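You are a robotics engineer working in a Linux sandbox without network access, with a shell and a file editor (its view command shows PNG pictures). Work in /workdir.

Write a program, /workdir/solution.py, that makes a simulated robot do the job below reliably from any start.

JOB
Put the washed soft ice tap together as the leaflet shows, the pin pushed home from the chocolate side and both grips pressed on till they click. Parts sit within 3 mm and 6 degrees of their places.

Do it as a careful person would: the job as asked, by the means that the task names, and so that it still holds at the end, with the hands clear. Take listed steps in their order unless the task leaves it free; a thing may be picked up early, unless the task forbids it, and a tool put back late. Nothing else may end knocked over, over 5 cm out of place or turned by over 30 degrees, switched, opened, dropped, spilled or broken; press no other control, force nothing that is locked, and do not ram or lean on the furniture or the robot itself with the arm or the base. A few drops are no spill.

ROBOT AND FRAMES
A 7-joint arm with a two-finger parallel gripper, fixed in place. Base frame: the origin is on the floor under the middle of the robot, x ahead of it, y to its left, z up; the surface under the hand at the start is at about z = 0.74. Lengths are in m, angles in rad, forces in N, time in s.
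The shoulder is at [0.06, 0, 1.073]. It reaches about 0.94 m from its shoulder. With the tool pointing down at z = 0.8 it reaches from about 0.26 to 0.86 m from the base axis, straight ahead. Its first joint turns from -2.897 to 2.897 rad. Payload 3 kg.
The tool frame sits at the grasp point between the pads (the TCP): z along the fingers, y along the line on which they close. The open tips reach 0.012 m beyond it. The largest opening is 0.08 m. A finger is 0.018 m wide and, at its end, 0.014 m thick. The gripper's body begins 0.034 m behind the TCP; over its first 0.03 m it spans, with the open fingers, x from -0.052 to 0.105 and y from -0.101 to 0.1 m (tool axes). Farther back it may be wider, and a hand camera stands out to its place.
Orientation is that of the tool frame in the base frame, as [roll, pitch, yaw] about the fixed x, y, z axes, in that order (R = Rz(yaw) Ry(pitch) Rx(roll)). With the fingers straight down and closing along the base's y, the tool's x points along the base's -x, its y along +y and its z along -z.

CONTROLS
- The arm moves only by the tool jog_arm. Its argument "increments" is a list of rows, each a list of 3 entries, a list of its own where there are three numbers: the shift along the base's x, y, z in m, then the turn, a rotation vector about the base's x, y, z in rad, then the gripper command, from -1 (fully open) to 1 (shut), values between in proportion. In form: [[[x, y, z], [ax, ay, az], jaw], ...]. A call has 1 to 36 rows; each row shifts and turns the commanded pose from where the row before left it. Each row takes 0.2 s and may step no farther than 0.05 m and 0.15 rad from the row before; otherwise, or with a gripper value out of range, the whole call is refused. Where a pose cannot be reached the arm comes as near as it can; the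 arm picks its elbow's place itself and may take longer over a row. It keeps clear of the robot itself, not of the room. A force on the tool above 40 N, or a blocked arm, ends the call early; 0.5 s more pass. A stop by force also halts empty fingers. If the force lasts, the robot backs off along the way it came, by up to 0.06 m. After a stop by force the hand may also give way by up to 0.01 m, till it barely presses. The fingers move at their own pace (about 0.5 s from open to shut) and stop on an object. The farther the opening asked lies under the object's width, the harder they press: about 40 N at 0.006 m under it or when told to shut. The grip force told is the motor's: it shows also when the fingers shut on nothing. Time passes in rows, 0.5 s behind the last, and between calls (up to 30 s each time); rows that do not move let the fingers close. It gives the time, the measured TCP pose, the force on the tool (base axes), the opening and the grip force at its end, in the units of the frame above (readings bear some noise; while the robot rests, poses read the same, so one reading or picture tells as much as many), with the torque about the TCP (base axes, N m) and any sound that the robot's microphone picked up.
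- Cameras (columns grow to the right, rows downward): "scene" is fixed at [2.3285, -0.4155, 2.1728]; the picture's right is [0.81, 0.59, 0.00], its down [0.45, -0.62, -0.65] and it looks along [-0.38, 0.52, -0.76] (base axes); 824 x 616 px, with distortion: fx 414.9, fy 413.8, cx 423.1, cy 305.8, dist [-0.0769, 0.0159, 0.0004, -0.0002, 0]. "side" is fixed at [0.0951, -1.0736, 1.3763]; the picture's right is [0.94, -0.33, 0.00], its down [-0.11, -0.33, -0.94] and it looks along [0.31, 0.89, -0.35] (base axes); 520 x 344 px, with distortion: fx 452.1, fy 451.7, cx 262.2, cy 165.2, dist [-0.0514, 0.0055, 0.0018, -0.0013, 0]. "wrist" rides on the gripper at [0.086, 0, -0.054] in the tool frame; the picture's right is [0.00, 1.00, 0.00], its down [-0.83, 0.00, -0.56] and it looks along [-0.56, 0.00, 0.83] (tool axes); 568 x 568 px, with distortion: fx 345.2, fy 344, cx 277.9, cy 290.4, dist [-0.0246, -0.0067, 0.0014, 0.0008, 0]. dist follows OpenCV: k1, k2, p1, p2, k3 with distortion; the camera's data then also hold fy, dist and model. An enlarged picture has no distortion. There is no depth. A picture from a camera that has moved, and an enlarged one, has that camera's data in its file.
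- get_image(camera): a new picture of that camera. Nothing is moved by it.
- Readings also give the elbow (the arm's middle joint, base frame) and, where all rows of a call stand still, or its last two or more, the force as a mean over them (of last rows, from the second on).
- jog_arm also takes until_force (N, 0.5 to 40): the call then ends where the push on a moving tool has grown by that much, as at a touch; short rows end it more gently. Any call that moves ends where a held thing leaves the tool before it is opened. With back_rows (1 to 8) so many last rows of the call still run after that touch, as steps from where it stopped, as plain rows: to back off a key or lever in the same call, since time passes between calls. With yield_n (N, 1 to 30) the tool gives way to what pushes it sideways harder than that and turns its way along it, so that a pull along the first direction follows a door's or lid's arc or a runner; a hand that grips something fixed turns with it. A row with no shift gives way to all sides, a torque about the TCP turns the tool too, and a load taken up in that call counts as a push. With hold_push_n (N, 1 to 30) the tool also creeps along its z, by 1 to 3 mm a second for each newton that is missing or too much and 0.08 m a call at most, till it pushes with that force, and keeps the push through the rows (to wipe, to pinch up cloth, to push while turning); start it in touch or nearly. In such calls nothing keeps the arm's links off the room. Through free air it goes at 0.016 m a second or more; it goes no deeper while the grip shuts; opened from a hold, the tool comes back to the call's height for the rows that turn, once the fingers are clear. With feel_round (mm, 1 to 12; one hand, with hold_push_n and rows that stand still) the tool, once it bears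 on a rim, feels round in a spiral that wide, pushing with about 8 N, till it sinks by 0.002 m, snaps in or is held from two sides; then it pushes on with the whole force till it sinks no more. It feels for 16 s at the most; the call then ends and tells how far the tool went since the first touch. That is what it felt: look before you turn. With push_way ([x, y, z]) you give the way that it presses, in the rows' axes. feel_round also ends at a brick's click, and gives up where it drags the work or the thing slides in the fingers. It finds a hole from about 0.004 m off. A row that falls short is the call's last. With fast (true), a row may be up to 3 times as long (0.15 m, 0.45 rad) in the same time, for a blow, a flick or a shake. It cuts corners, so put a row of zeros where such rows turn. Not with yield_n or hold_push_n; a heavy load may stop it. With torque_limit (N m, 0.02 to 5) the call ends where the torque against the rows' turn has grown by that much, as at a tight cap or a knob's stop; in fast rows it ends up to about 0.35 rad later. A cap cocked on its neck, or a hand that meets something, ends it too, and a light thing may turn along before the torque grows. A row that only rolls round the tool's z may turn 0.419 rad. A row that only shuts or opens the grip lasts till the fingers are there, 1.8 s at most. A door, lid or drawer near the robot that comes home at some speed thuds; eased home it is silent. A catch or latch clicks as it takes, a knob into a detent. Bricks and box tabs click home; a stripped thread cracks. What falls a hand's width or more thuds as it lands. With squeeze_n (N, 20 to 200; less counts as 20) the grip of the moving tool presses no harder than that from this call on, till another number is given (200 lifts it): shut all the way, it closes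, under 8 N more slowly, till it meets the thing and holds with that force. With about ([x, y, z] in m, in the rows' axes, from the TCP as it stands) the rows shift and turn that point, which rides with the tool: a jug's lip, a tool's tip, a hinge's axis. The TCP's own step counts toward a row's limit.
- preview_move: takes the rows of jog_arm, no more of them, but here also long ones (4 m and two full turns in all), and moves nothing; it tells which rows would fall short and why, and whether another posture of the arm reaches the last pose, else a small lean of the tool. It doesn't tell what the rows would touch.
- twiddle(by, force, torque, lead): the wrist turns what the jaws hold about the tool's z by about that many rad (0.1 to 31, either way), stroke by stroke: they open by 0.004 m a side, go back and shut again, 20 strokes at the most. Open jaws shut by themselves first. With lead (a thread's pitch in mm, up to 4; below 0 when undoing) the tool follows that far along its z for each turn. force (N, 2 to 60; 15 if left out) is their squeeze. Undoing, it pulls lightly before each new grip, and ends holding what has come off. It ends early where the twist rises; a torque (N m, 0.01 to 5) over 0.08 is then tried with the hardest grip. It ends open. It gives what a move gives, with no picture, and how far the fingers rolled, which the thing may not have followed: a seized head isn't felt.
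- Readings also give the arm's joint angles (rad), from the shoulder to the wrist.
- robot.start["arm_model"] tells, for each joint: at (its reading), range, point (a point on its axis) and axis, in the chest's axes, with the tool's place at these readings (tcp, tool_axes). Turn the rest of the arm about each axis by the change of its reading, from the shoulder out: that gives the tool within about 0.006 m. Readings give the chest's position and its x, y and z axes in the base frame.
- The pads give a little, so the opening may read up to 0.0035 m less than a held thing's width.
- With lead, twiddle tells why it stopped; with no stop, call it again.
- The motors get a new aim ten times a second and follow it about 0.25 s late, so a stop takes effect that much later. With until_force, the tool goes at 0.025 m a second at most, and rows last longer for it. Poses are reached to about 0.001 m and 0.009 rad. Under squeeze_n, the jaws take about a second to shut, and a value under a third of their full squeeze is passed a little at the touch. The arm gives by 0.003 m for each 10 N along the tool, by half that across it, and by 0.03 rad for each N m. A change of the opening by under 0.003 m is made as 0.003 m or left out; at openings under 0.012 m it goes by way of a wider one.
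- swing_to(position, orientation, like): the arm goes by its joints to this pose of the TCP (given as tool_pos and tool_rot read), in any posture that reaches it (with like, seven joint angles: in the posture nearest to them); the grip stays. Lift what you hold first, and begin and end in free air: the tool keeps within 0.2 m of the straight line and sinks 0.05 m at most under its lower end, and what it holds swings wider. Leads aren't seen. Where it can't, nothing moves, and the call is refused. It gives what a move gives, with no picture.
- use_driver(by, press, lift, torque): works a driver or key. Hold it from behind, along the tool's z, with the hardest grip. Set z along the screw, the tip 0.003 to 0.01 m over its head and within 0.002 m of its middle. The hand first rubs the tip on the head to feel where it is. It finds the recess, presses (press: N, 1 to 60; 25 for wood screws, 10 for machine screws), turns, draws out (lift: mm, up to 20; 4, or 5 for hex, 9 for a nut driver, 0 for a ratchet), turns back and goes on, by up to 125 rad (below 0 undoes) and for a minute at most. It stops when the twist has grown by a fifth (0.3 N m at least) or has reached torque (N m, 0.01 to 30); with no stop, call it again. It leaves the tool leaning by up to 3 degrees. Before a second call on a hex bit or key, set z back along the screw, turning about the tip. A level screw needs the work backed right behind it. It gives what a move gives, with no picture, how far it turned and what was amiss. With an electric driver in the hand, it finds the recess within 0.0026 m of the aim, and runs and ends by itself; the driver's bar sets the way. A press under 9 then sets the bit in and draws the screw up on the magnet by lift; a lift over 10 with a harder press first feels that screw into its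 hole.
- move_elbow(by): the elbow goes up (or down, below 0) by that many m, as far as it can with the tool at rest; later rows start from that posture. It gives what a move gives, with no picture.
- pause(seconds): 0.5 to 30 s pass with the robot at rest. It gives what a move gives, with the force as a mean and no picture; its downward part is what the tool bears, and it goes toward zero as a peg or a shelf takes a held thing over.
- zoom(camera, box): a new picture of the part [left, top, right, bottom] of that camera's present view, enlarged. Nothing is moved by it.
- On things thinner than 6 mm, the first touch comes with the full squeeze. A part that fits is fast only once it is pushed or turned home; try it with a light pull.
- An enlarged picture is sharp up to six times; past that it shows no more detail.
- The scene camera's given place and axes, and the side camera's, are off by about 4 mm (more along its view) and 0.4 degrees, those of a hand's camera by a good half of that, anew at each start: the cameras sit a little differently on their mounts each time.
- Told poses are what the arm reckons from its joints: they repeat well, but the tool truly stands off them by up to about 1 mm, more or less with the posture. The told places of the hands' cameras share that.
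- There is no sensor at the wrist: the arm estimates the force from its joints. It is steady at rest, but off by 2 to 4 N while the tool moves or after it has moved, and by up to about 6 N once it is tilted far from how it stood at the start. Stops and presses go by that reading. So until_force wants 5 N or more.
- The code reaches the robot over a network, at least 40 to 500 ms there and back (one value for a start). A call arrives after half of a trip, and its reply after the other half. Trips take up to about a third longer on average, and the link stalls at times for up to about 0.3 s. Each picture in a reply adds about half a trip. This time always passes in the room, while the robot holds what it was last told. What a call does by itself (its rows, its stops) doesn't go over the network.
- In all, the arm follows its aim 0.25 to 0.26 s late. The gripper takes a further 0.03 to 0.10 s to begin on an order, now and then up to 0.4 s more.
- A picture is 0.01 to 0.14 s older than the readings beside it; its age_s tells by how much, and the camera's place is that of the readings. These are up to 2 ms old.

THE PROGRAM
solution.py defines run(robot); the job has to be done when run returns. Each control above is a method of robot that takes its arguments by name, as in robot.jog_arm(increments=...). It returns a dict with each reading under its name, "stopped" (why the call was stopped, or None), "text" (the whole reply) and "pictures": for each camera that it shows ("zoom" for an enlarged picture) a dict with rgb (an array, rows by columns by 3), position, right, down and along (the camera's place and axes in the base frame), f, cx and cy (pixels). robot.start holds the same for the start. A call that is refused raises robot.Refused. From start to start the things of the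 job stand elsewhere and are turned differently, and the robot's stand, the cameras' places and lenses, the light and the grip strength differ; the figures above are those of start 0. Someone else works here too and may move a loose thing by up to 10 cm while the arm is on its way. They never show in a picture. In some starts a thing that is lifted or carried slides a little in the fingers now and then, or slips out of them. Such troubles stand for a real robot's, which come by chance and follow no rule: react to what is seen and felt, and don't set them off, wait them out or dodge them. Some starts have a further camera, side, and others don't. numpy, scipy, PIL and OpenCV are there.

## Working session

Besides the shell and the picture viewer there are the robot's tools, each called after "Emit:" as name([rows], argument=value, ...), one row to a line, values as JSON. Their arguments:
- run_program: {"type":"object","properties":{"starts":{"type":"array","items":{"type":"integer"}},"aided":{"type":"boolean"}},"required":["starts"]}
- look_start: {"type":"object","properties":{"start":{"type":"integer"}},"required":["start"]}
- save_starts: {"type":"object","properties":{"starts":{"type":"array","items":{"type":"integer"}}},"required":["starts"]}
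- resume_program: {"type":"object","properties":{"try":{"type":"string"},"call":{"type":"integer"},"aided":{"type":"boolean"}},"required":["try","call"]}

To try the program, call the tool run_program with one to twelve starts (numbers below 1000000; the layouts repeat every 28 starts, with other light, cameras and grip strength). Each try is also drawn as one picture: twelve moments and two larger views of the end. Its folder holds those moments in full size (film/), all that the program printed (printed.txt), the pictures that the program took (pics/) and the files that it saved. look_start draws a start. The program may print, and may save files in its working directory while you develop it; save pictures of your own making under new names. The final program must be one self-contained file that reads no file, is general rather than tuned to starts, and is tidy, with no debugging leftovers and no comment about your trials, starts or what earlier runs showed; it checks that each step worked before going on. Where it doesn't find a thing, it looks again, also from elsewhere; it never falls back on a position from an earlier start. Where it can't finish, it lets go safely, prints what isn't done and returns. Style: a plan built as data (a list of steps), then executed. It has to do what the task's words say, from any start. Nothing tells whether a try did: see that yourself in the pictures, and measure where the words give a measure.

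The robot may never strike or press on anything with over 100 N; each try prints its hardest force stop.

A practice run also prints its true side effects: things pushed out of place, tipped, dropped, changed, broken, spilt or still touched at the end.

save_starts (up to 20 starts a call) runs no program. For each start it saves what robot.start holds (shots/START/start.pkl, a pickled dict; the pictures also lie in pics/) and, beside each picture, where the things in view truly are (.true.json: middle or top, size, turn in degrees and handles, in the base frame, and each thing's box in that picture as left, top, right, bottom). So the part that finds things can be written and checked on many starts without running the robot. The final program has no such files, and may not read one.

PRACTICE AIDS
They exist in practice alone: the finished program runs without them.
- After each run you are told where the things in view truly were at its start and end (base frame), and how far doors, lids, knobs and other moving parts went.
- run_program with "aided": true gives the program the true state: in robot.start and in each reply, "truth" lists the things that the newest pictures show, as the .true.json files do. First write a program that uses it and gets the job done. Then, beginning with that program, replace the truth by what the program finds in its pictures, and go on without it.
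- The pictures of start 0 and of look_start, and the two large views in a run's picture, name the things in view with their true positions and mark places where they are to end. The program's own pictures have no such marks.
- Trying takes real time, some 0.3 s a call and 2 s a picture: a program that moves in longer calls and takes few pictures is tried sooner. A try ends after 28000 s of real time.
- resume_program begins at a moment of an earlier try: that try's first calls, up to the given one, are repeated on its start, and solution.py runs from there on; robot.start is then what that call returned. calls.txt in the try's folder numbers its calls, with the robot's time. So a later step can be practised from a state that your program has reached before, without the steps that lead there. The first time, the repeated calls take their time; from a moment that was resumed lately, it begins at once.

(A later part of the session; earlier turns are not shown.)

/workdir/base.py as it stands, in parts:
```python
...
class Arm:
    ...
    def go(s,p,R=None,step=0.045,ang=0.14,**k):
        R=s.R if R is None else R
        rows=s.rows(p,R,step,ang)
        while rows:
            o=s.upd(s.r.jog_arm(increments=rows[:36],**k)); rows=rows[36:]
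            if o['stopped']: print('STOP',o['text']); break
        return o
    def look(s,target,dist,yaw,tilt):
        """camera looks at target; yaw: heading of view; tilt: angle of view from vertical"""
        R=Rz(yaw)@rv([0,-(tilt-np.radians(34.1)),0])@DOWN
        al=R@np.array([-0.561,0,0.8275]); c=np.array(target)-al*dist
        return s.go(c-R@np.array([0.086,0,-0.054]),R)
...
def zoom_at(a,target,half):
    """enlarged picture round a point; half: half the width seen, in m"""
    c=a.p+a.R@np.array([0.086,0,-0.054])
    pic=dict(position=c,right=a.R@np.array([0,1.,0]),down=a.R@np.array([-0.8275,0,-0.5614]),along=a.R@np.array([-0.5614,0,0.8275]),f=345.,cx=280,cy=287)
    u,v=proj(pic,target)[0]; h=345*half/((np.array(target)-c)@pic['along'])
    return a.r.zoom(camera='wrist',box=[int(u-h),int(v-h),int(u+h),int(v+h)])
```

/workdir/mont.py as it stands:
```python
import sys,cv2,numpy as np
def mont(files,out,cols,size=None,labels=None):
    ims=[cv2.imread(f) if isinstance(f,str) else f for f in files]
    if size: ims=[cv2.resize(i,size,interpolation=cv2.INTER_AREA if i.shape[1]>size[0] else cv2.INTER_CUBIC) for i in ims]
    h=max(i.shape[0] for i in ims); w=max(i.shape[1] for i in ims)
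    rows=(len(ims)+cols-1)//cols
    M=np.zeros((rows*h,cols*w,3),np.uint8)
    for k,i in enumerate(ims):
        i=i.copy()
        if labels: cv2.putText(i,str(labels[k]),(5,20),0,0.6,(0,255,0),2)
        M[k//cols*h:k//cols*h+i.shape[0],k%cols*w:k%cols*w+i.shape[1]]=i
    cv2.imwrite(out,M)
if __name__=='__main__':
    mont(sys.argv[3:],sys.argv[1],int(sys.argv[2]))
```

Emit:
run_program(starts=[0])

```text
start 0: the program ran to its end; ended at 20 s after 16 calls; force stops 0; side effects: none; picture: runs/005_start0/film.png
truly, at the start (base frame, m): soft ice tap block middle [0.642, 0.143, 0.8], turned -161.0 degrees; draw valve middle [0.664, 0.4, 0.789], turned -123.0 degrees; vanilla lever middle [0.667, -0.011, 0.789], turned -145.0 degrees; draw valve middle [0.656, 0.357, 0.789], turned 0.0 degrees; chocolate lever middle [0.639, -0.101, 0.789], turned 63.0 degrees; pivot pin middle [0.551, -0.081, 0.762], turned -90.0 degrees; lever grip middle [0.47, 0.372, 0.754], turned 79.0 degrees; lever grip middle [0.601, 0.272, 0.752], turned 166.0 degrees; lever board middle [0.595, -0.075, 0.752], turned -90.0 degrees
truly, at the end (base frame, m): soft ice tap block middle [0.642, 0.143, 0.8], turned -161.0 degrees; draw valve middle [0.664, 0.4, 0.789], turned -123.0 degrees; vanilla lever middle [0.667, -0.011, 0.789], turned -145.0 degrees; draw valve middle [0.656, 0.357, 0.789], turned 0.0 degrees; chocolate lever middle [0.639, -0.101, 0.789], turned 63.0 degrees; pivot pin middle [0.551, -0.081, 0.762], turned -90.0 degrees; lever grip middle [0.47, 0.372, 0.754], turned 79.0 degrees; lever grip middle [0.601, 0.272, 0.752], turned 166.0 degrees
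[0.3501, -0.3497, 1.1196] [3.141, -0.005, 1.231] [-0.623, -0.323, -0.234, 2.281, -0.075, 1.178, 1.094]
[0.3497, -0.3498, 1.1201] [3.14, 0.009, 2.81] [-0.403, -0.354, -0.431, 2.285, -0.154, 1.178, -0.422]
[0.3501, -0.3501, 1.12] [-3.138, 0.0, 1.998] [-0.52, -0.333, -0.323, 2.279, -0.117, 1.182, 0.36]
[0.3496, -0.3496, 1.1196] [3.14, -0.009, -1.906] [-0.161, -0.403, -0.637, 2.279, -0.262, 1.203, -1.899]
```

```bash
cd /workdir; python3 -c "
from mont import *
import glob
f=sorted(glob.glob('runs/005_start0/pics/*zoom.png'))
print(cv2.imread(f[0]).shape)
mont(f,'v/a.png',2,(936,620))
"
```

```text
(347, 520, 3)
```

View /workdir/v/a.png

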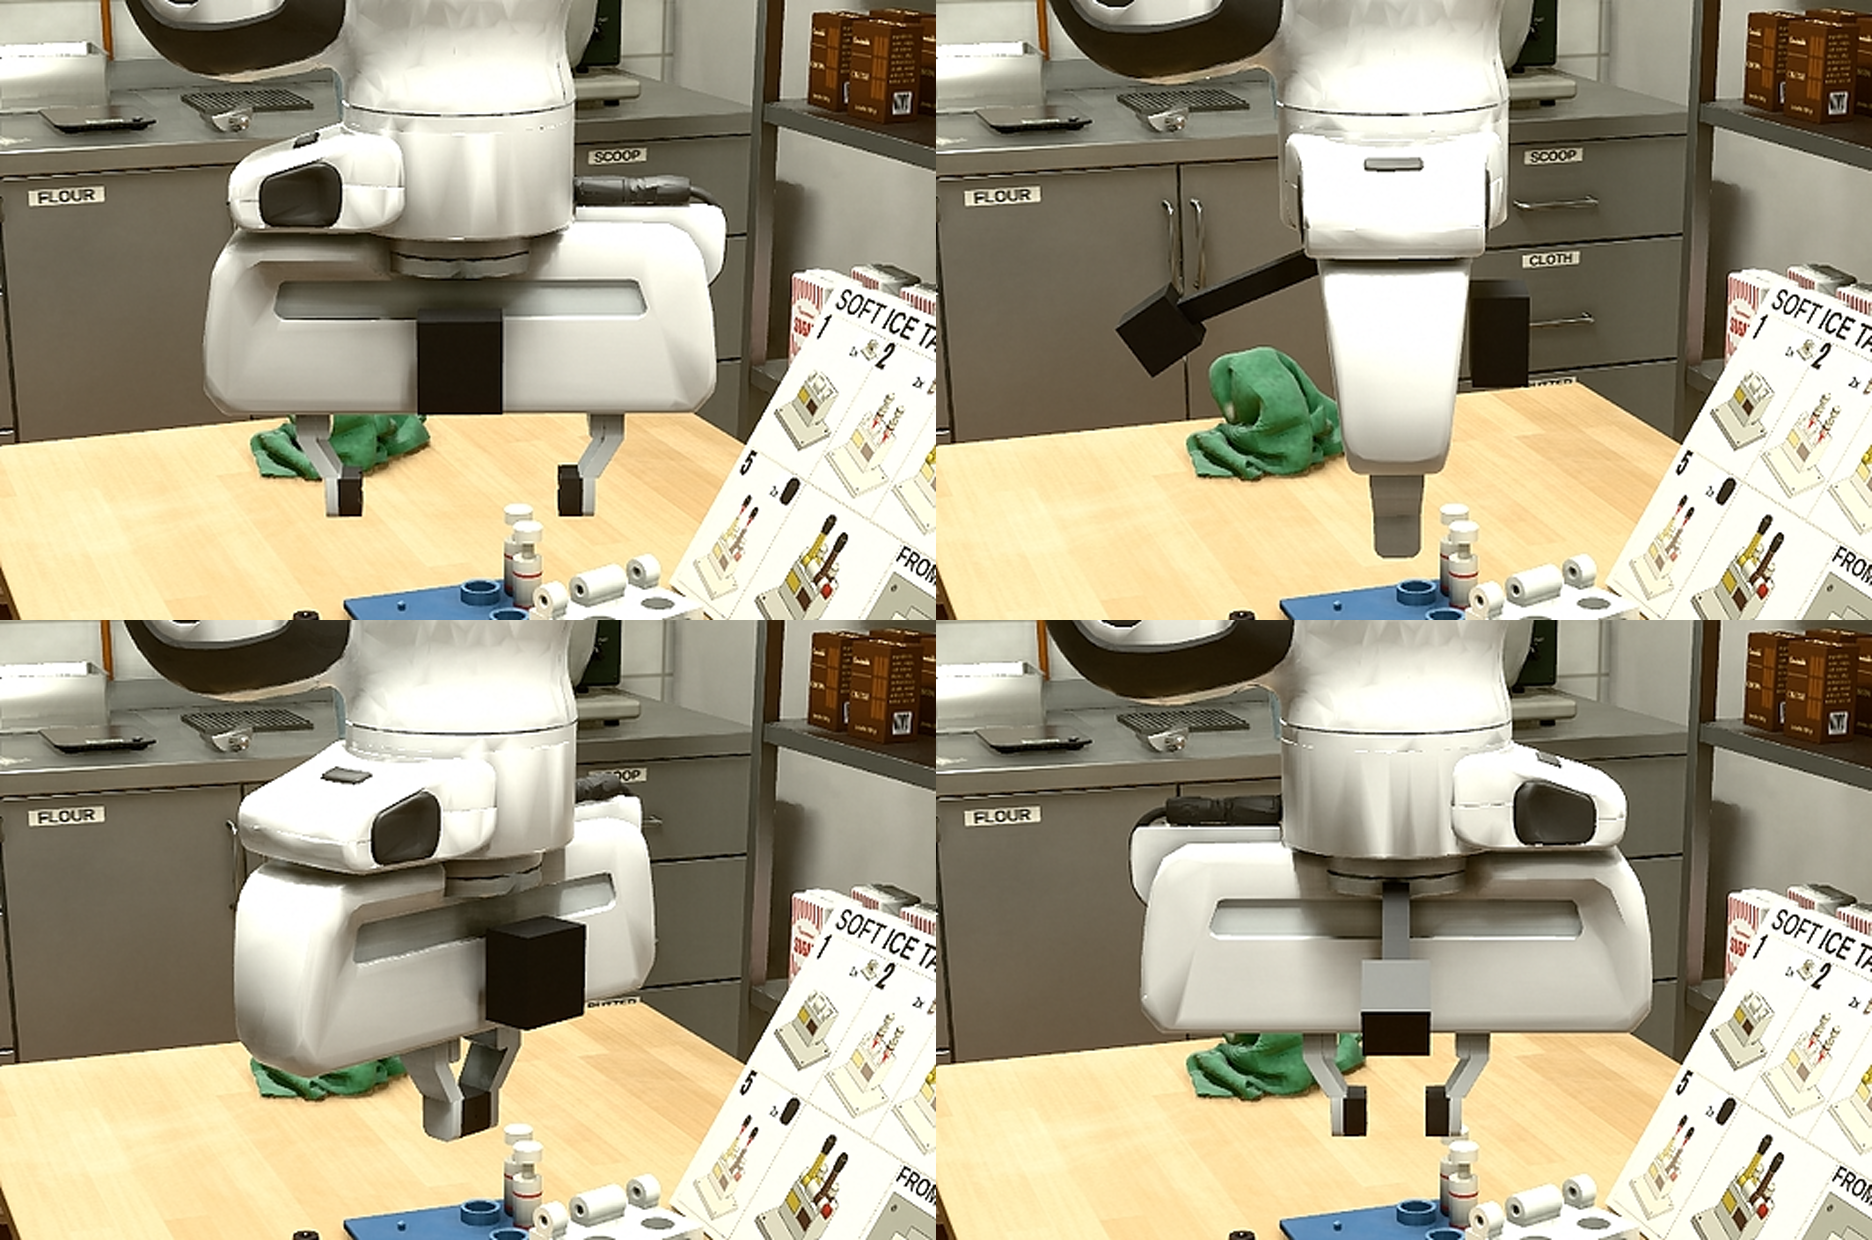

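```bash
cd /workdir; cat base.py > solution.py; cat >> solution.py <<'E'
def run(robot):
    a=Arm(robot)
    C=[0.639,-0.101,0.789]; V=[0.667,-0.011,0.789]; VA=[0.656,0.357,0.789]; P=[0.551,-0.081,0.762]; G1=[0.47,0.372,0.754]; G2=[0.601,0.272,0.752]
    for B,yaw,tilt,d,half in [(C,63,62,0.27,0.045),(C,-27,60,0.27,0.045),(C,0,0,0.27,0.04),(V,35,65,0.27,0.045),(V,-55,50,0.30,0.045),(P,0,0,0.25,0.075),(P,0,60,0.25,0.075),(P,70,55,0.25,0.06),
        (VA,0,65,0.25,0.05),(VA,-40,30,0.25,0.05),(G1,0,5,0.2,0.025),(G1,0,60,0.22,0.025),(G2,-14,10,0.25,0.025),(G2,-90,50,0.25,0.025),(G2,60,30,0.25,0.025)]:
        a.go(a.p*[1,1,0]+[0,0,1.0])
        o=a.look(B,d,np.radians(yaw),np.radians(tilt)); print(o['tool_pos'],o['tool_rot'],o['joint angles'])
        robot.pause(seconds=0.5)
        zoom_at(a,B,half)
E
```

```text
(no output)
```

Emit:
run_program(starts=[0])

```text
start 0: the program crashed; ended at 46 s after 36 calls; force stops 0; side effects: none; picture: runs/006_start0/film.png
truly, at the start (base frame, m): soft ice tap block middle [0.642, 0.143, 0.8], turned -161.0 degrees; draw valve middle [0.664, 0.4, 0.789], turned -123.0 degrees; vanilla lever middle [0.667, -0.011, 0.789], turned -145.0 degrees; draw valve middle [0.656, 0.357, 0.789], turned 0.0 degrees; chocolate lever middle [0.639, -0.101, 0.789], turned 63.0 degrees; pivot pin middle [0.551, -0.081, 0.762], turned -90.0 degrees; lever grip middle [0.47, 0.372, 0.754], turned 79.0 degrees; lever grip middle [0.601, 0.272, 0.752], turned 166.0 degrees; lever board middle [0.595, -0.075, 0.752], turned -90.0 degrees
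truly, at the end (base frame, m): soft ice tap block middle [0.642, 0.143, 0.8], turned -161.0 degrees; draw valve middle [0.664, 0.4, 0.789], turned -123.0 degrees; vanilla lever middle [0.667, -0.011, 0.789], turned -145.0 degrees; draw valve middle [0.656, 0.357, 0.789], turned 0.0 degrees; chocolate lever middle [0.639, -0.101, 0.789], turned 63.0 degrees; pivot pin middle [0.551, -0.081, 0.762], turned -90.0 degrees; lever grip middle [0.47, 0.372, 0.754], turned 79.0 degrees; lever grip middle [0.601, 0.272, 0.752], turned 166.0 degrees; lever board middle [0.595, -0.075, 0.752], turned -90.0 degrees; valve board middle [0.595, 0.365, 0.751], turned -90.0 degrees
[0.5761, -0.2238, 0.9082] [-3.14, 0.485, -2.037] [-0.211, 0.321, -0.319, 2.117, 0.773, 0.909, -2.169]
[0.5213, -0.0401, 0.9128] [3.138, 0.459, 2.667] [-0.457, -0.009, 0.246, 2.656, -1.157, 0.12, 1.393]
[0.6815, -0.1007, 0.9673] [-3.135, -0.595, 3.14] [-0.103, 0.784, -0.047, 1.129, -0.056, 1.817, -0.143]
[0.5492, -0.0928, 0.9004] [-3.138, 0.541, -2.531] [-0.401, 0.101, 0.218, 2.505, 1.203, 0.38, -1.906]
[0.5904, 0.0979, 0.9532] [-3.14, 0.285, 2.182] [-0.695, 0.178, 0.937, 2.281, -0.621, 0.745, 1.649]
[0.5923, -0.0806, 0.9186] [3.136, -0.6, -3.138] [-0.789, 0.681, 0.805, 1.695, -0.442, 1.602, 0.178]
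[0.4357, -0.0806, 0.8758] [3.14, 0.457, 3.136] [-2.066, 0.557, 1.459, 2.775, -1.88, 0.267, 1.114]
[0.4598, -0.1101, 0.9131] [-3.122, 0.43, -2.759] [-2.824, -0.22, 2.189, 2.475, -1.99, -0.574, 1.155]
[0.474, -0.0139, 0.9512] [-3.119, 0.455, -2.836] [-2.601, 0.01, 2.349, 2.423, -2.553, -0.38, 2.077]
Traceback (most recent call last):
  File "solution.py", line 46, in run
    zoom_at(a,B,half)
    ~~~~~~~^^^^^^^^^^
  File "solution.py", line 37, in zoom_at
    return a.r.zoom(camera='wrist',box=[int(u-h),int(v-h),int(u+h),int(v+h)])
           ~~~~~~~~^^^^^^^^^^^^^^^^^^^^^^^^^^^^^^^^^^^^^^^^^^^^^^^^^^^^^^^^^^
Refused: 574 is not a number from 0 to 568
```

```bash
cd /workdir; python3 -c "
from mont import *
import glob
f=sorted(glob.glob('runs/006_start0/pics/*zoom.png'))
mont([cv2.imread(x)[::-1,::-1] for x in f],'v/a.png',5,(400,400),[x[-12:-9] for x in f])
"
```

```text
(no output)
```

View /workdir/v/a.png

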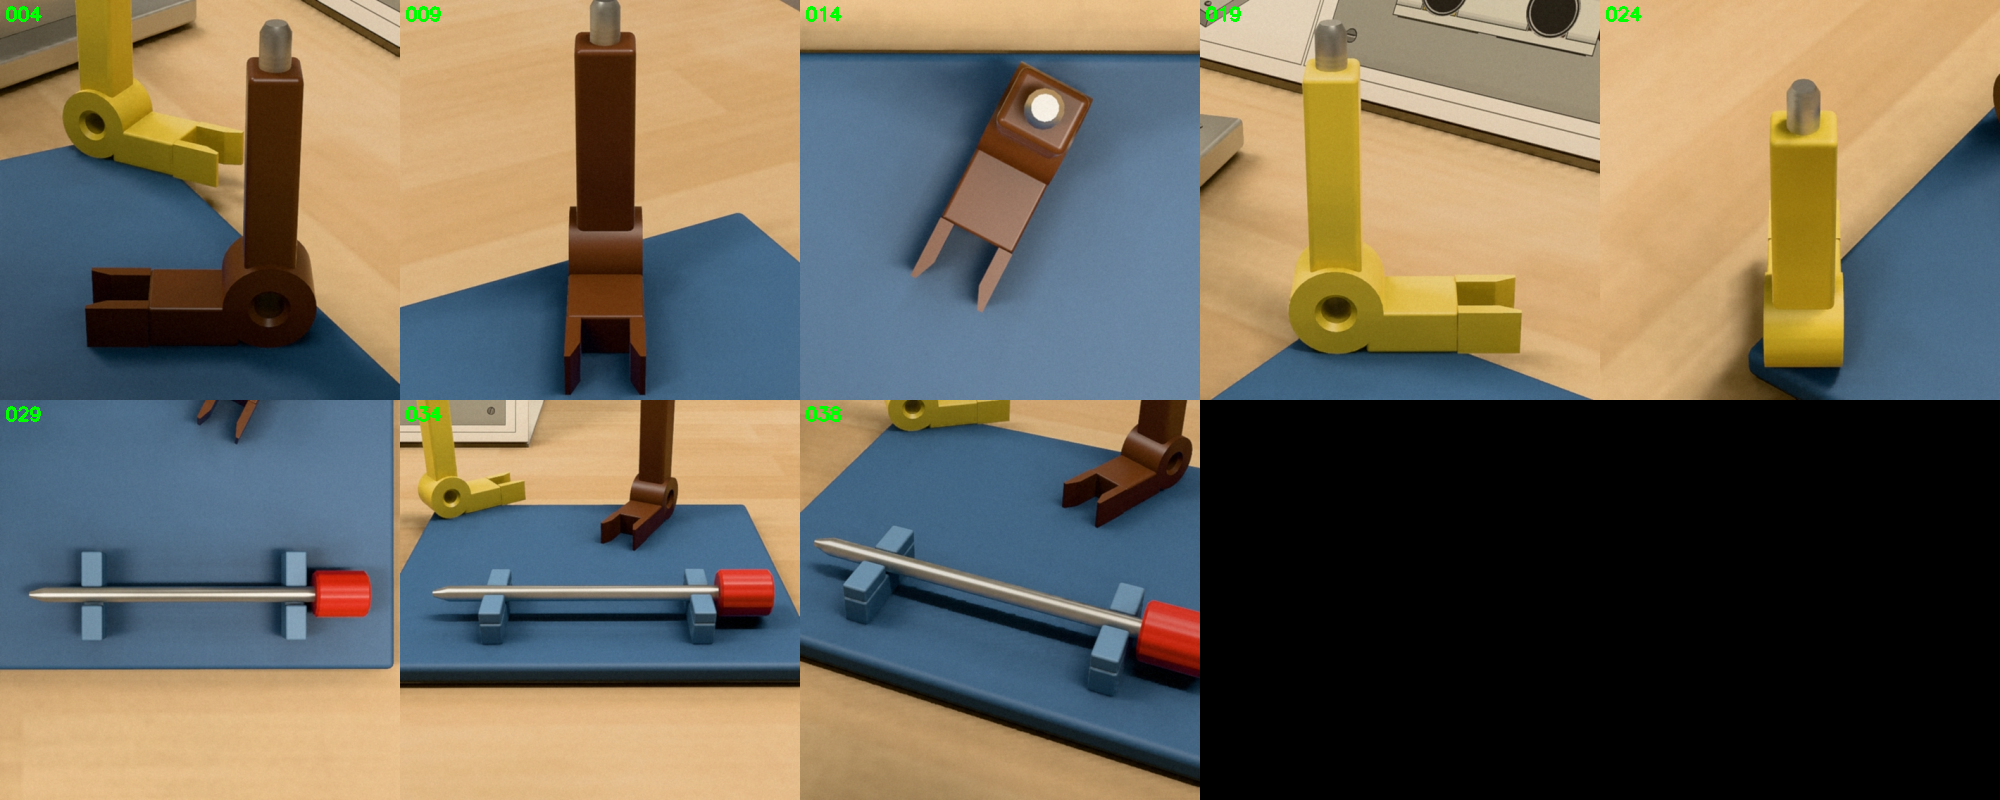

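```bash
cd /workdir; mkdir -p src; cat > src/a_geom.py <<'E'
import itertools
from dataclasses import dataclass, field

import cv2
import numpy as np
from scipy.spatial import ConvexHull
from scipy.spatial.transform import Rotation

# ---------------------------------------------------------------- geometry

MM = 0.001
X, Y, Z = np.eye(3)


def unit(v):
    v = np.asarray(v, float)
    return v / np.maximum(np.linalg.norm(v, axis=-1, keepdims=True), 1e-12)


def turn(vector):
    return Rotation.from_rotvec(vector).as_matrix()


def turn_vector(matrix):
    return Rotation.from_matrix(matrix).as_rotvec()


def angle(a, b):
    return np.arccos(np.clip(np.sum(unit(a) * unit(b), -1), -1, 1))


def pose(rotation=np.eye(3), place=(0, 0, 0)):
    matrix = np.eye(4)
    matrix[:3, :3], matrix[:3, 3] = rotation, place
    return matrix


def shift(vector):
    return pose(place=vector)


def spin(axis, degrees):
    return pose(turn(np.asarray(axis) * np.radians(degrees)))


def inverse(matrix):
    return np.linalg.inv(matrix)


def apply(matrix, points):
    return np.asarray(points) @ matrix[:3, :3].T + matrix[:3, 3]


def frame(z, y, place):
    """The pose with this z axis whose y axis comes nearest to the given one."""
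    z = unit(z)
    x = unit(np.cross(y, z))
    return pose(np.column_stack([x, np.cross(z, x), z]), place)


def heading(radians):
    return np.array([np.cos(radians), np.sin(radians), 0.0])


def nudge(matrix, step):
    """Shift a pose by step[:3] and turn it about its own origin by step[3:], in the outer axes."""
    return pose(turn(step[3:]) @ matrix[:3, :3], matrix[:3, 3] + step[:3])


def difference(to, start):
    """The step with which nudge takes start to the other pose."""
    return np.r_[to[:3, 3] - start[:3, 3], turn_vector(to[:3, :3] @ start[:3, :3].T)]


def between(start, end, count):
    """So many evenly spaced poses after start, up to end."""
    step = difference(end, start)
    return [nudge(start, step * k / count) for k in range(1, count + 1)]


class Kinematics:
    """Forward and inverse kinematics of the arm, for many postures at once."""

    REST = np.array([0.0, 0.0, 0.0, 2.0, 0.0, 1.1, -0.8])

    def __init__(self, start):
        model = start["arm_model"]
        chest = pose(np.array(start["chest axes"]).T, start["chest position"])
        self.zero = np.array(model["at"])
        self.low, self.high = np.array(model["range"]).T
        self.points = apply(chest, model["point"])
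        self.axes = unit(np.array(model["axis"]) @ chest[:3, :3].T)
        axes = np.array(model["tool_axes"])
        self.tool = chest @ frame(axes[2], axes[1], model["tcp"])
        self.shoulder = self.points[1]
        self.cross = np.array([np.cross(np.eye(3), axis) for axis in self.axes])

    def forward(self, joints):
        """Tool poses, and for each joint a point on its axis and the axis."""
        change = np.atleast_2d(joints) - self.zero
        count = len(change)
        rotation, place = np.tile(np.eye(3), (count, 1, 1)), np.zeros((count, 3))
        points, axes = np.empty((count, 7, 3)), np.empty((count, 7, 3))
        for j, cross in enumerate(self.cross):
            points[:, j], axes[:, j] = rotation @ self.points[j] + place, rotation @ self.axes[j]
            by = change[:, j, None, None]
            rotation = rotation @ (np.eye(3) + np.sin(by) * cross + (1 - np.cos(by)) * (cross @ cross))
            place = points[:, j] - rotation @ self.points[j]
        tools = np.tile(np.eye(4), (count, 1, 1))
        tools[:, :3, :3] = rotation @ self.tool[:3, :3]
        tools[:, :3, 3] = rotation @ self.tool[:3, 3] + place
        return tools, points, axes

    def margin(self, joints):
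        """How far the postures keep from the joints' ends and from a stretched elbow, in rad."""
        ends = np.minimum(joints - self.low, self.high - joints).min(-1)
        return np.minimum(ends, joints[..., 3] - 0.5)

    def solve(self, targets, seeds, settle=0.0, rounds=30):
        """Postures near the seeds that reach the targets; settle draws them away from the joints' ends."""
        targets, joints = np.asarray(targets), np.array(seeds, float)
        middle, half = (self.high + self.low) / 2, (self.high - self.low) / 2
        for k in range(rounds + 1):
            tools, points, axes = self.forward(joints)
            twist = turn_vector(targets[:, :3, :3] @ tools[:, :3, :3].transpose(0, 2, 1))
            error = np.concatenate([targets[:, :3, 3] - tools[:, :3, 3], 0.3 * twist], 1)
            if k == rounds:
                return joints, np.linalg.norm(error, axis=1) < 0.5 * MM
            jacobian = np.concatenate([np.cross(axes, tools[:, None, :3, 3] - points), 0.3 * axes], 2)
            wish = -((joints - middle) / half) ** 7 * 3
            wish[:, 2] -= 0.5 * joints[:, 2]
            wish = np.clip(wish, -0.6, 0.6) * (settle if k < rounds - 8 else 0.0)
            error -= np.einsum("nji,nj->ni", jacobian, wish)
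            normal = jacobian.transpose(0, 2, 1) @ jacobian + 2e-4 * np.eye(6)
            step = (jacobian @ np.linalg.solve(normal, error[..., None]))[..., 0] + wish
            step *= np.minimum(1, 0.5 / np.abs(step).max(1, keepdims=True).clip(1e-9))
            joints = np.clip(joints + step, self.low + 0.01, self.high - 0.01)

    def postures(self, targets):
        """For each target the handiest elbow-up posture, and its margin (below 0: out of reach)."""
        targets = np.asarray(targets)
        wrist = targets[:, :3, 3] - 0.2 * targets[:, :3, 2] - self.shoulder
        bearing = np.arctan2(wrist[:, 1], wrist[:, 0])
        best, best_margin = np.zeros((len(targets), 7)), np.full(len(targets), -1.0)
        for wrist_roll, wrist_bend in ((0.0, 1.1), (1.3, 1.0), (-1.3, 1.0)):
            todo = np.flatnonzero(best_margin < 0.25)
            if not len(todo):
                break
            seeds = np.tile(self.REST, (len(todo), 1))
            seeds[:, 0], seeds[:, 4], seeds[:, 5] = bearing[todo], wrist_roll, wrist_bend
            tools = self.forward(seeds)[0]
            wanted = targets[todo, :3, 0]
            seeds[:, 6] += np.arctan2(np.sum(wanted * tools[:, :3, 1], 1), np.sum(wanted * tools[:, :3, 0], 1))
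            seeds[:, 6] = seeds[:, 6].clip(self.low[6] + 0.2, self.high[6] - 0.2)
            joints, reached = self.solve(targets[todo], seeds, settle=0.5)
            margin = np.where(reached & (np.abs(joints[:, 2]) < 1.3), self.margin(joints), -1.0)
            better = margin > best_margin[todo] + 0.03
            best[todo[better]], best_margin[todo[better]] = joints[better], margin[better]
        return best, best_margin
E
cat > t1.py <<'E'
exec(open('src/a_geom.py').read())
import pickle,time
d=pickle.load(open('shots/0/start.pkl','rb'))
K=Kinematics(d)
for q,p in [([0.115, 0.82, 0.126, 0.997, 0.037, 1.915, 0.227],[0.6822, 0.1425, 0.997]),([-2.824, -0.22, 2.189, 2.475, -1.99, -0.574, 1.155],[0.4598, -0.1101, 0.9131]),([0.232, 0.347, 0.278, 1.944, -0.545, 1.005, 2.072],[0.6112, 0.2349, 0.9479])]:
    print(K.forward(q)[0][0,:3,3]-p)
np.set_printoptions(precision=2,suppress=True,linewidth=200)
for tilt in (0,20,45,70,90):
  print('tilt',tilt)
  for r in (0.4,0.5,0.6,0.7,0.8,0.85,0.88):
    T=[]
    for h in range(0,360,30):
        z=-Z*np.cos(np.radians(tilt))+heading(np.radians(h))*np.sin(np.radians(tilt))
        T.append(frame(z,heading(np.radians(h+90)),[0.06+r,0,0.8]))
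    t=time.time();q,m=K.postures(T); 
    T2=[t@spin(Z,180) for t in T]; q,m2=K.postures(T2)
    print(r,m,m2)
E
python3 t1.py
```

```text
[-4.68682207e-05  1.84593990e-04  4.75869434e-04]
[ 2.40536207e-04 -1.05413148e-04 -4.62233736e-05]
[0.00018289 0.00024074 0.0004621 ]
tilt 0
0.4 [0.33 0.33 0.33 0.33 0.33 0.33 0.35 0.37 0.37 0.35 0.33 0.33] [0.35 0.37 0.37 0.35 0.33 0.33 0.33 0.33 0.33 0.33 0.33 0.33]
0.5 [0.65 0.65 0.65 0.65 0.65 0.66 0.67 0.47 0.47 0.67 0.66 0.65] [0.67 0.47 0.47 0.67 0.66 0.65 0.65 0.65 0.65 0.65 0.65 0.66]
0.6 [1.02 1.02 1.02 1.02 1.02 1.02 0.79 0.41 0.41 0.79 1.02 1.02] [0.79 0.41 0.41 0.79 1.02 1.02 1.02 1.02 1.02 1.02 1.02 1.02]
0.7 [0.91 0.91 0.91 0.91 0.91 0.9  0.74 0.29 0.29 0.74 0.9  0.91] [0.74 0.29 0.29 0.74 0.9  0.91 0.91 0.91 0.91 0.91 0.91 0.9 ]
0.8 [0.19 0.19 0.19 0.19 0.19 0.19 0.18 0.05 0.05 0.18 0.19 0.19] [0.18 0.05 0.05 0.18 0.19 0.19 0.19 0.19 0.19 0.19 0.19 0.19]
0.85 [-1. -1. -1. -1. -1. -1. -1. -1. -1. -1. -1. -1.] [-1. -1. -1. -1. -1. -1. -1. -1. -1. -1. -1. -1.]
0.88 [-1. -1. -1. -1. -1. -1. -1. -1. -1. -1. -1. -1.] [-1. -1. -1. -1. -1. -1. -1. -1. -1. -1. -1. -1.]
tilt 20
0.4 [ 0.5   0.45  0.4   0.42  0.48  0.54  0.57  0.36  0.16 -1.    0.12  0.26] [0.5  0.45 0.4  0.42 0.48 0.54 0.56 0.54 0.48 0.42 0.4  0.45]
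0.5 [0.39 0.65 0.65 0.72 0.81 0.89 0.69 0.39 0.15 0.35 0.57 0.49] [0.4  0.63 0.66 0.72 0.81 0.89 0.92 0.89 0.81 0.72 0.65 0.65]
0.6 [0.58 0.74 0.96 1.07 1.07 0.94 0.69 0.35 0.09 0.54 0.89 0.68] [0.65 0.65 0.79 1.07 1.07 1.03 1.01 1.03 1.07 1.07 0.96 0.74]
0.7 [ 0.78  0.9   0.95  0.88  0.79  0.63  0.54  0.22 -1.    0.5   0.85  0.88] [0.85 0.44 0.65 0.88 0.79 0.63 0.55 0.63 0.79 0.88 0.95 0.91]
0.8 [ 0.71  0.69  0.57  0.01 -1.   -1.   -1.   -1.   -1.    0.03  0.58  0.69] [ 0.67  0.15  0.41 -0.   -1.   -1.   -1.   -1.   -1.    0.01  0.57  0.69]
0.85 [ 0.37  0.23 -1.   -1.   -1.   -1.   -1.   -1.   -1.   -1.   -1.    0.24] [ 0.36 -1.   -1.   -1.   -1.   -1.   -1.   -1.   -1.   -1.   -1.    0.23]
0.88 [-1. -1. -1. -1. -1. -1. -1. -1. -1. -1. -1. -1.] [-1. -1. -1. -1. -1. -1. -1. -1. -1. -1. -1. -1.]
tilt 45
0.4 [ 0.06  0.34  0.4   0.54  0.71  0.78  0.66  0.46  0.25  0.14  0.09 -1.  ] [-1.    0.35  0.4   0.54  0.71  0.86  0.91  0.86  0.71  0.54  0.4   0.34]
0.5 [ 0.21  0.6   0.68  0.84  0.99  0.85  0.68  0.43  0.17  0.17 -1.    0.46] [-1.    0.6   0.68  0.84  1.06  1.02  0.99  1.02  1.06  0.84  0.68  0.6 ]
0.6 [ 0.35  0.77  0.99  1.03  0.88  0.72  0.56  0.31  0.04  0.08 -1.    0.54] [0.18 0.77 0.99 1.03 0.88 0.73 0.57 0.73 0.88 1.03 0.99 0.77]
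0.7 [ 0.49  0.75  0.93  0.78  0.25 -1.   -1.   -1.   -1.    0.03  0.13  0.39] [ 0.43  0.51  0.93  0.78  0.24 -1.   -1.   -1.    0.25  0.78  0.93  0.77]
0.8 [ 0.36  0.72  0.64 -1.   -1.   -1.   -1.   -1.   -1.   -1.    0.39  0.58] [ 0.38  0.7   0.63 -1.   -1.   -1.   -1.   -1.   -1.   -1.    0.64  0.72]
0.85 [ 0.52  0.55  0.11 -1.   -1.   -1.   -1.   -1.   -1.   -1.    0.13  0.51] [ 0.51  0.45  0.1  -1.   -1.   -1.   -1.   -1.   -1.   -1.    0.11  0.55]
0.88 [ 0.41  0.3  -1.   -1.   -1.   -1.   -1.   -1.   -1.   -1.   -1.    0.32] [ 0.38  0.24 -1.   -1.   -1.   -1.   -1.   -1.   -1.   -1.   -1.    0.3 ]
tilt 70
0.4 [-1.    0.25  0.45  0.7   0.84  0.81  0.72  0.56  0.36 -1.   -1.   -1.  ] [-1.    0.26  0.45  0.7   0.97  0.96  0.92  0.96  0.97  0.7   0.45  0.26]
0.5 [-1.    0.48  0.72  0.92  0.87  0.7   0.58  0.41  0.21 -1.   -1.   -1.  ] [-1.    0.52  0.72  1.    0.87  0.71  0.62  0.71  0.87  1.    0.72  0.51]
0.6 [-1.    0.5   0.95  0.86  0.59 -1.   -1.   -1.   -1.   -1.   -1.   -1.  ] [-1.    0.53  1.02  0.86  0.59 -1.   -1.   -1.    0.59  0.86  1.02  0.53]
0.7 [-1.    0.59  0.84  0.58 -1.   -1.   -1.   -1.   -1.   -1.   -1.   -1.  ] [-1.    0.62  0.84  0.58 -1.   -1.   -1.   -1.   -1.    0.58  0.84  0.62]
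0.8 [-1.    0.7   0.55 -1.   -1.   -1.   -1.   -1.   -1.   -1.   -1.   -1.  ] [-1.    0.69  0.55 -1.   -1.   -1.   -1.   -1.   -1.   -1.    0.55  0.69]
0.85 [ 0.01  0.52  0.06 -1.   -1.   -1.   -1.   -1.   -1.   -1.    0.07 -1.  ] [ 0.01  0.53  0.06 -1.   -1.   -1.   -1.   -1.   -1.   -1.    0.06  0.52]
0.88 [ 0.13  0.32 -1.   -1.   -1.   -1.   -1.   -1.   -1.   -1.   -1.   -1.  ] [ 0.11  0.33 -1.   -1.   -1.   -1.   -1.   -1.   -1.   -1.   -1.    0.32]
tilt 90
0.4 [-1.    0.32  0.52  0.72  0.83  0.69  0.6   0.61  0.43  0.39 -1.   -1.  ] [0.24 0.34 0.57 0.86 0.84 0.72 0.66 0.72 0.84 0.86 0.57 0.34]
0.5 [-1.    0.5   0.68  0.84  0.64  0.37 -1.    0.22  0.18 -1.   -1.   -1.  ] [ 0.15  0.57  0.81  0.85  0.64  0.38 -1.    0.38  0.64  0.85  0.8   0.56]
0.6 [-1.    0.48  0.84  0.67  0.19 -1.   -1.   -1.   -1.   -1.   -1.   -1.  ] [ 0.01  0.63  0.87  0.67  0.19 -1.   -1.   -1.    0.19  0.67  0.87  0.59]
0.7 [-1.    0.52  0.69  0.35 -1.   -1.   -1.   -1.   -1.   -1.   -1.   -1.  ] [-1.    0.65  0.69  0.35 -1.   -1.   -1.   -1.   -1.    0.35  0.69  0.62]
0.8 [-1.   0.6  0.4 -1.  -1.  -1.  -1.  -1.  -1.  -1.  -1.  -1. ] [-1.    0.57  0.4  -1.   -1.   -1.   -1.   -1.   -1.   -1.    0.4   0.57]
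0.85 [-1.    0.44 -1.   -1.   -1.   -1.   -1.   -1.   -1.   -1.   -1.   -1.  ] [-1.    0.44 -1.   -1.   -1.   -1.   -1.   -1.   -1.   -1.   -1.    0.44]
0.88 [-1.   0.3 -1.  -1.  -1.  -1.  -1.  -1.  -1.  -1.  -1.  -1. ] [-1.   0.3 -1.  -1.  -1.  -1.  -1.  -1.  -1.  -1.  -1.   0.3]
```

```bash
cd /workdir; cat > base2.py <<'E'
CAM=pose(np.array([[0,1.,0],[-0.8275,0,-0.5614],[-0.5614,0,0.8275]]).T,[0.086,0,-0.054])
def view_pose(target,dist,yaw,tilt):
    al=-Z*np.cos(np.radians(tilt))+heading(np.radians(yaw))*np.sin(np.radians(tilt))
    down=Z*np.sin(np.radians(tilt))+heading(np.radians(yaw))*np.cos(np.radians(tilt))
    return frame(al,down,np.array(target)-al*dist)@inverse(CAM)
def swing(robot,K,T):
    q,m=K.postures([T])
    if m[0]<0: print('no ik'); return None
    o=robot.swing_to(position=T[:3,3].tolist(),orientation=Rotation.from_matrix(T[:3,:3]).as_euler('xyz').tolist(),like=q[0].tolist())
    M=pose(Rotation.from_euler('xyz',o['tool_rot']).as_matrix(),o['tool_pos'])
    print(o['time_s'],o['stopped'],np.round(q[0],2),o['joint angles'],np.round(difference(M,T)*1000,1),o['force'])
    return o
def zoomat(robot,T,target,half):
    p=apply(inverse(T@CAM),target); u,v=280+345*p[0]/p[2],287+345*p[1]/p[2]; h=max(345*half/p[2],30)
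    return robot.zoom(camera='wrist',box=[int(u-h),int(v-h),int(u+h),int(v+h)])
def tour(robot,L):
    K=Kinematics(robot.start)
    for B,yaw,tilt,d,half in L:
        T=view_pose(B,d,yaw,tilt)
        if swing(robot,K,shift([0,0,max(0,1.0-T[2,3])])@T) is None: continue
        o=swing(robot,K,T)
        if o is None: continue
        zoomat(robot,T,B,half)
        swing(robot,K,shift([0,0,max(0.01,1.0-T[2,3])])@T)
E
cat src/a_geom.py base2.py > solution.py; cat >> solution.py <<'E'
def run(robot):
    VA=[0.656,0.357,0.789]; G1=[0.47,0.372,0.754]; G2=[0.601,0.272,0.752]
    p=robot.start['tool_pos']
    if abs(p[0]-0.4941)<0.001: tour(robot,[(VA,10,65,0.25,0.05),(VA,-10,30,0.25,0.05),(G1,0,5,0.2,0.025),(G1,0,60,0.22,0.025),(G2,-14,10,0.25,0.025),(G2,-90,50,0.25,0.025),(G2,60,30,0.3,0.025)])
    elif abs(p[0]-0.46)<0.001: tour(robot,[([0.6,0.17,0.76],60,30,0.3,0.08),([0.6,0.17,0.76],10,45,0.3,0.08),([0.588,0.456,0.764],10,55,0.25,0.025),([0.445,0.546,0.752],0,50,0.25,0.025)])
    elif abs(p[0]-0.4226)<0.001: tour(robot,[([0.582,0.11,0.756],10,45,0.3,0.06)])
    else: tour(robot,[([0.483,0.561,0.759],80,35,0.3,0.06),([0.148,0.822,0.752],80,35,0.25,0.05),([0.148,0.822,0.752],50,25,0.25,0.05)])
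E
```

```text
(no output)
```

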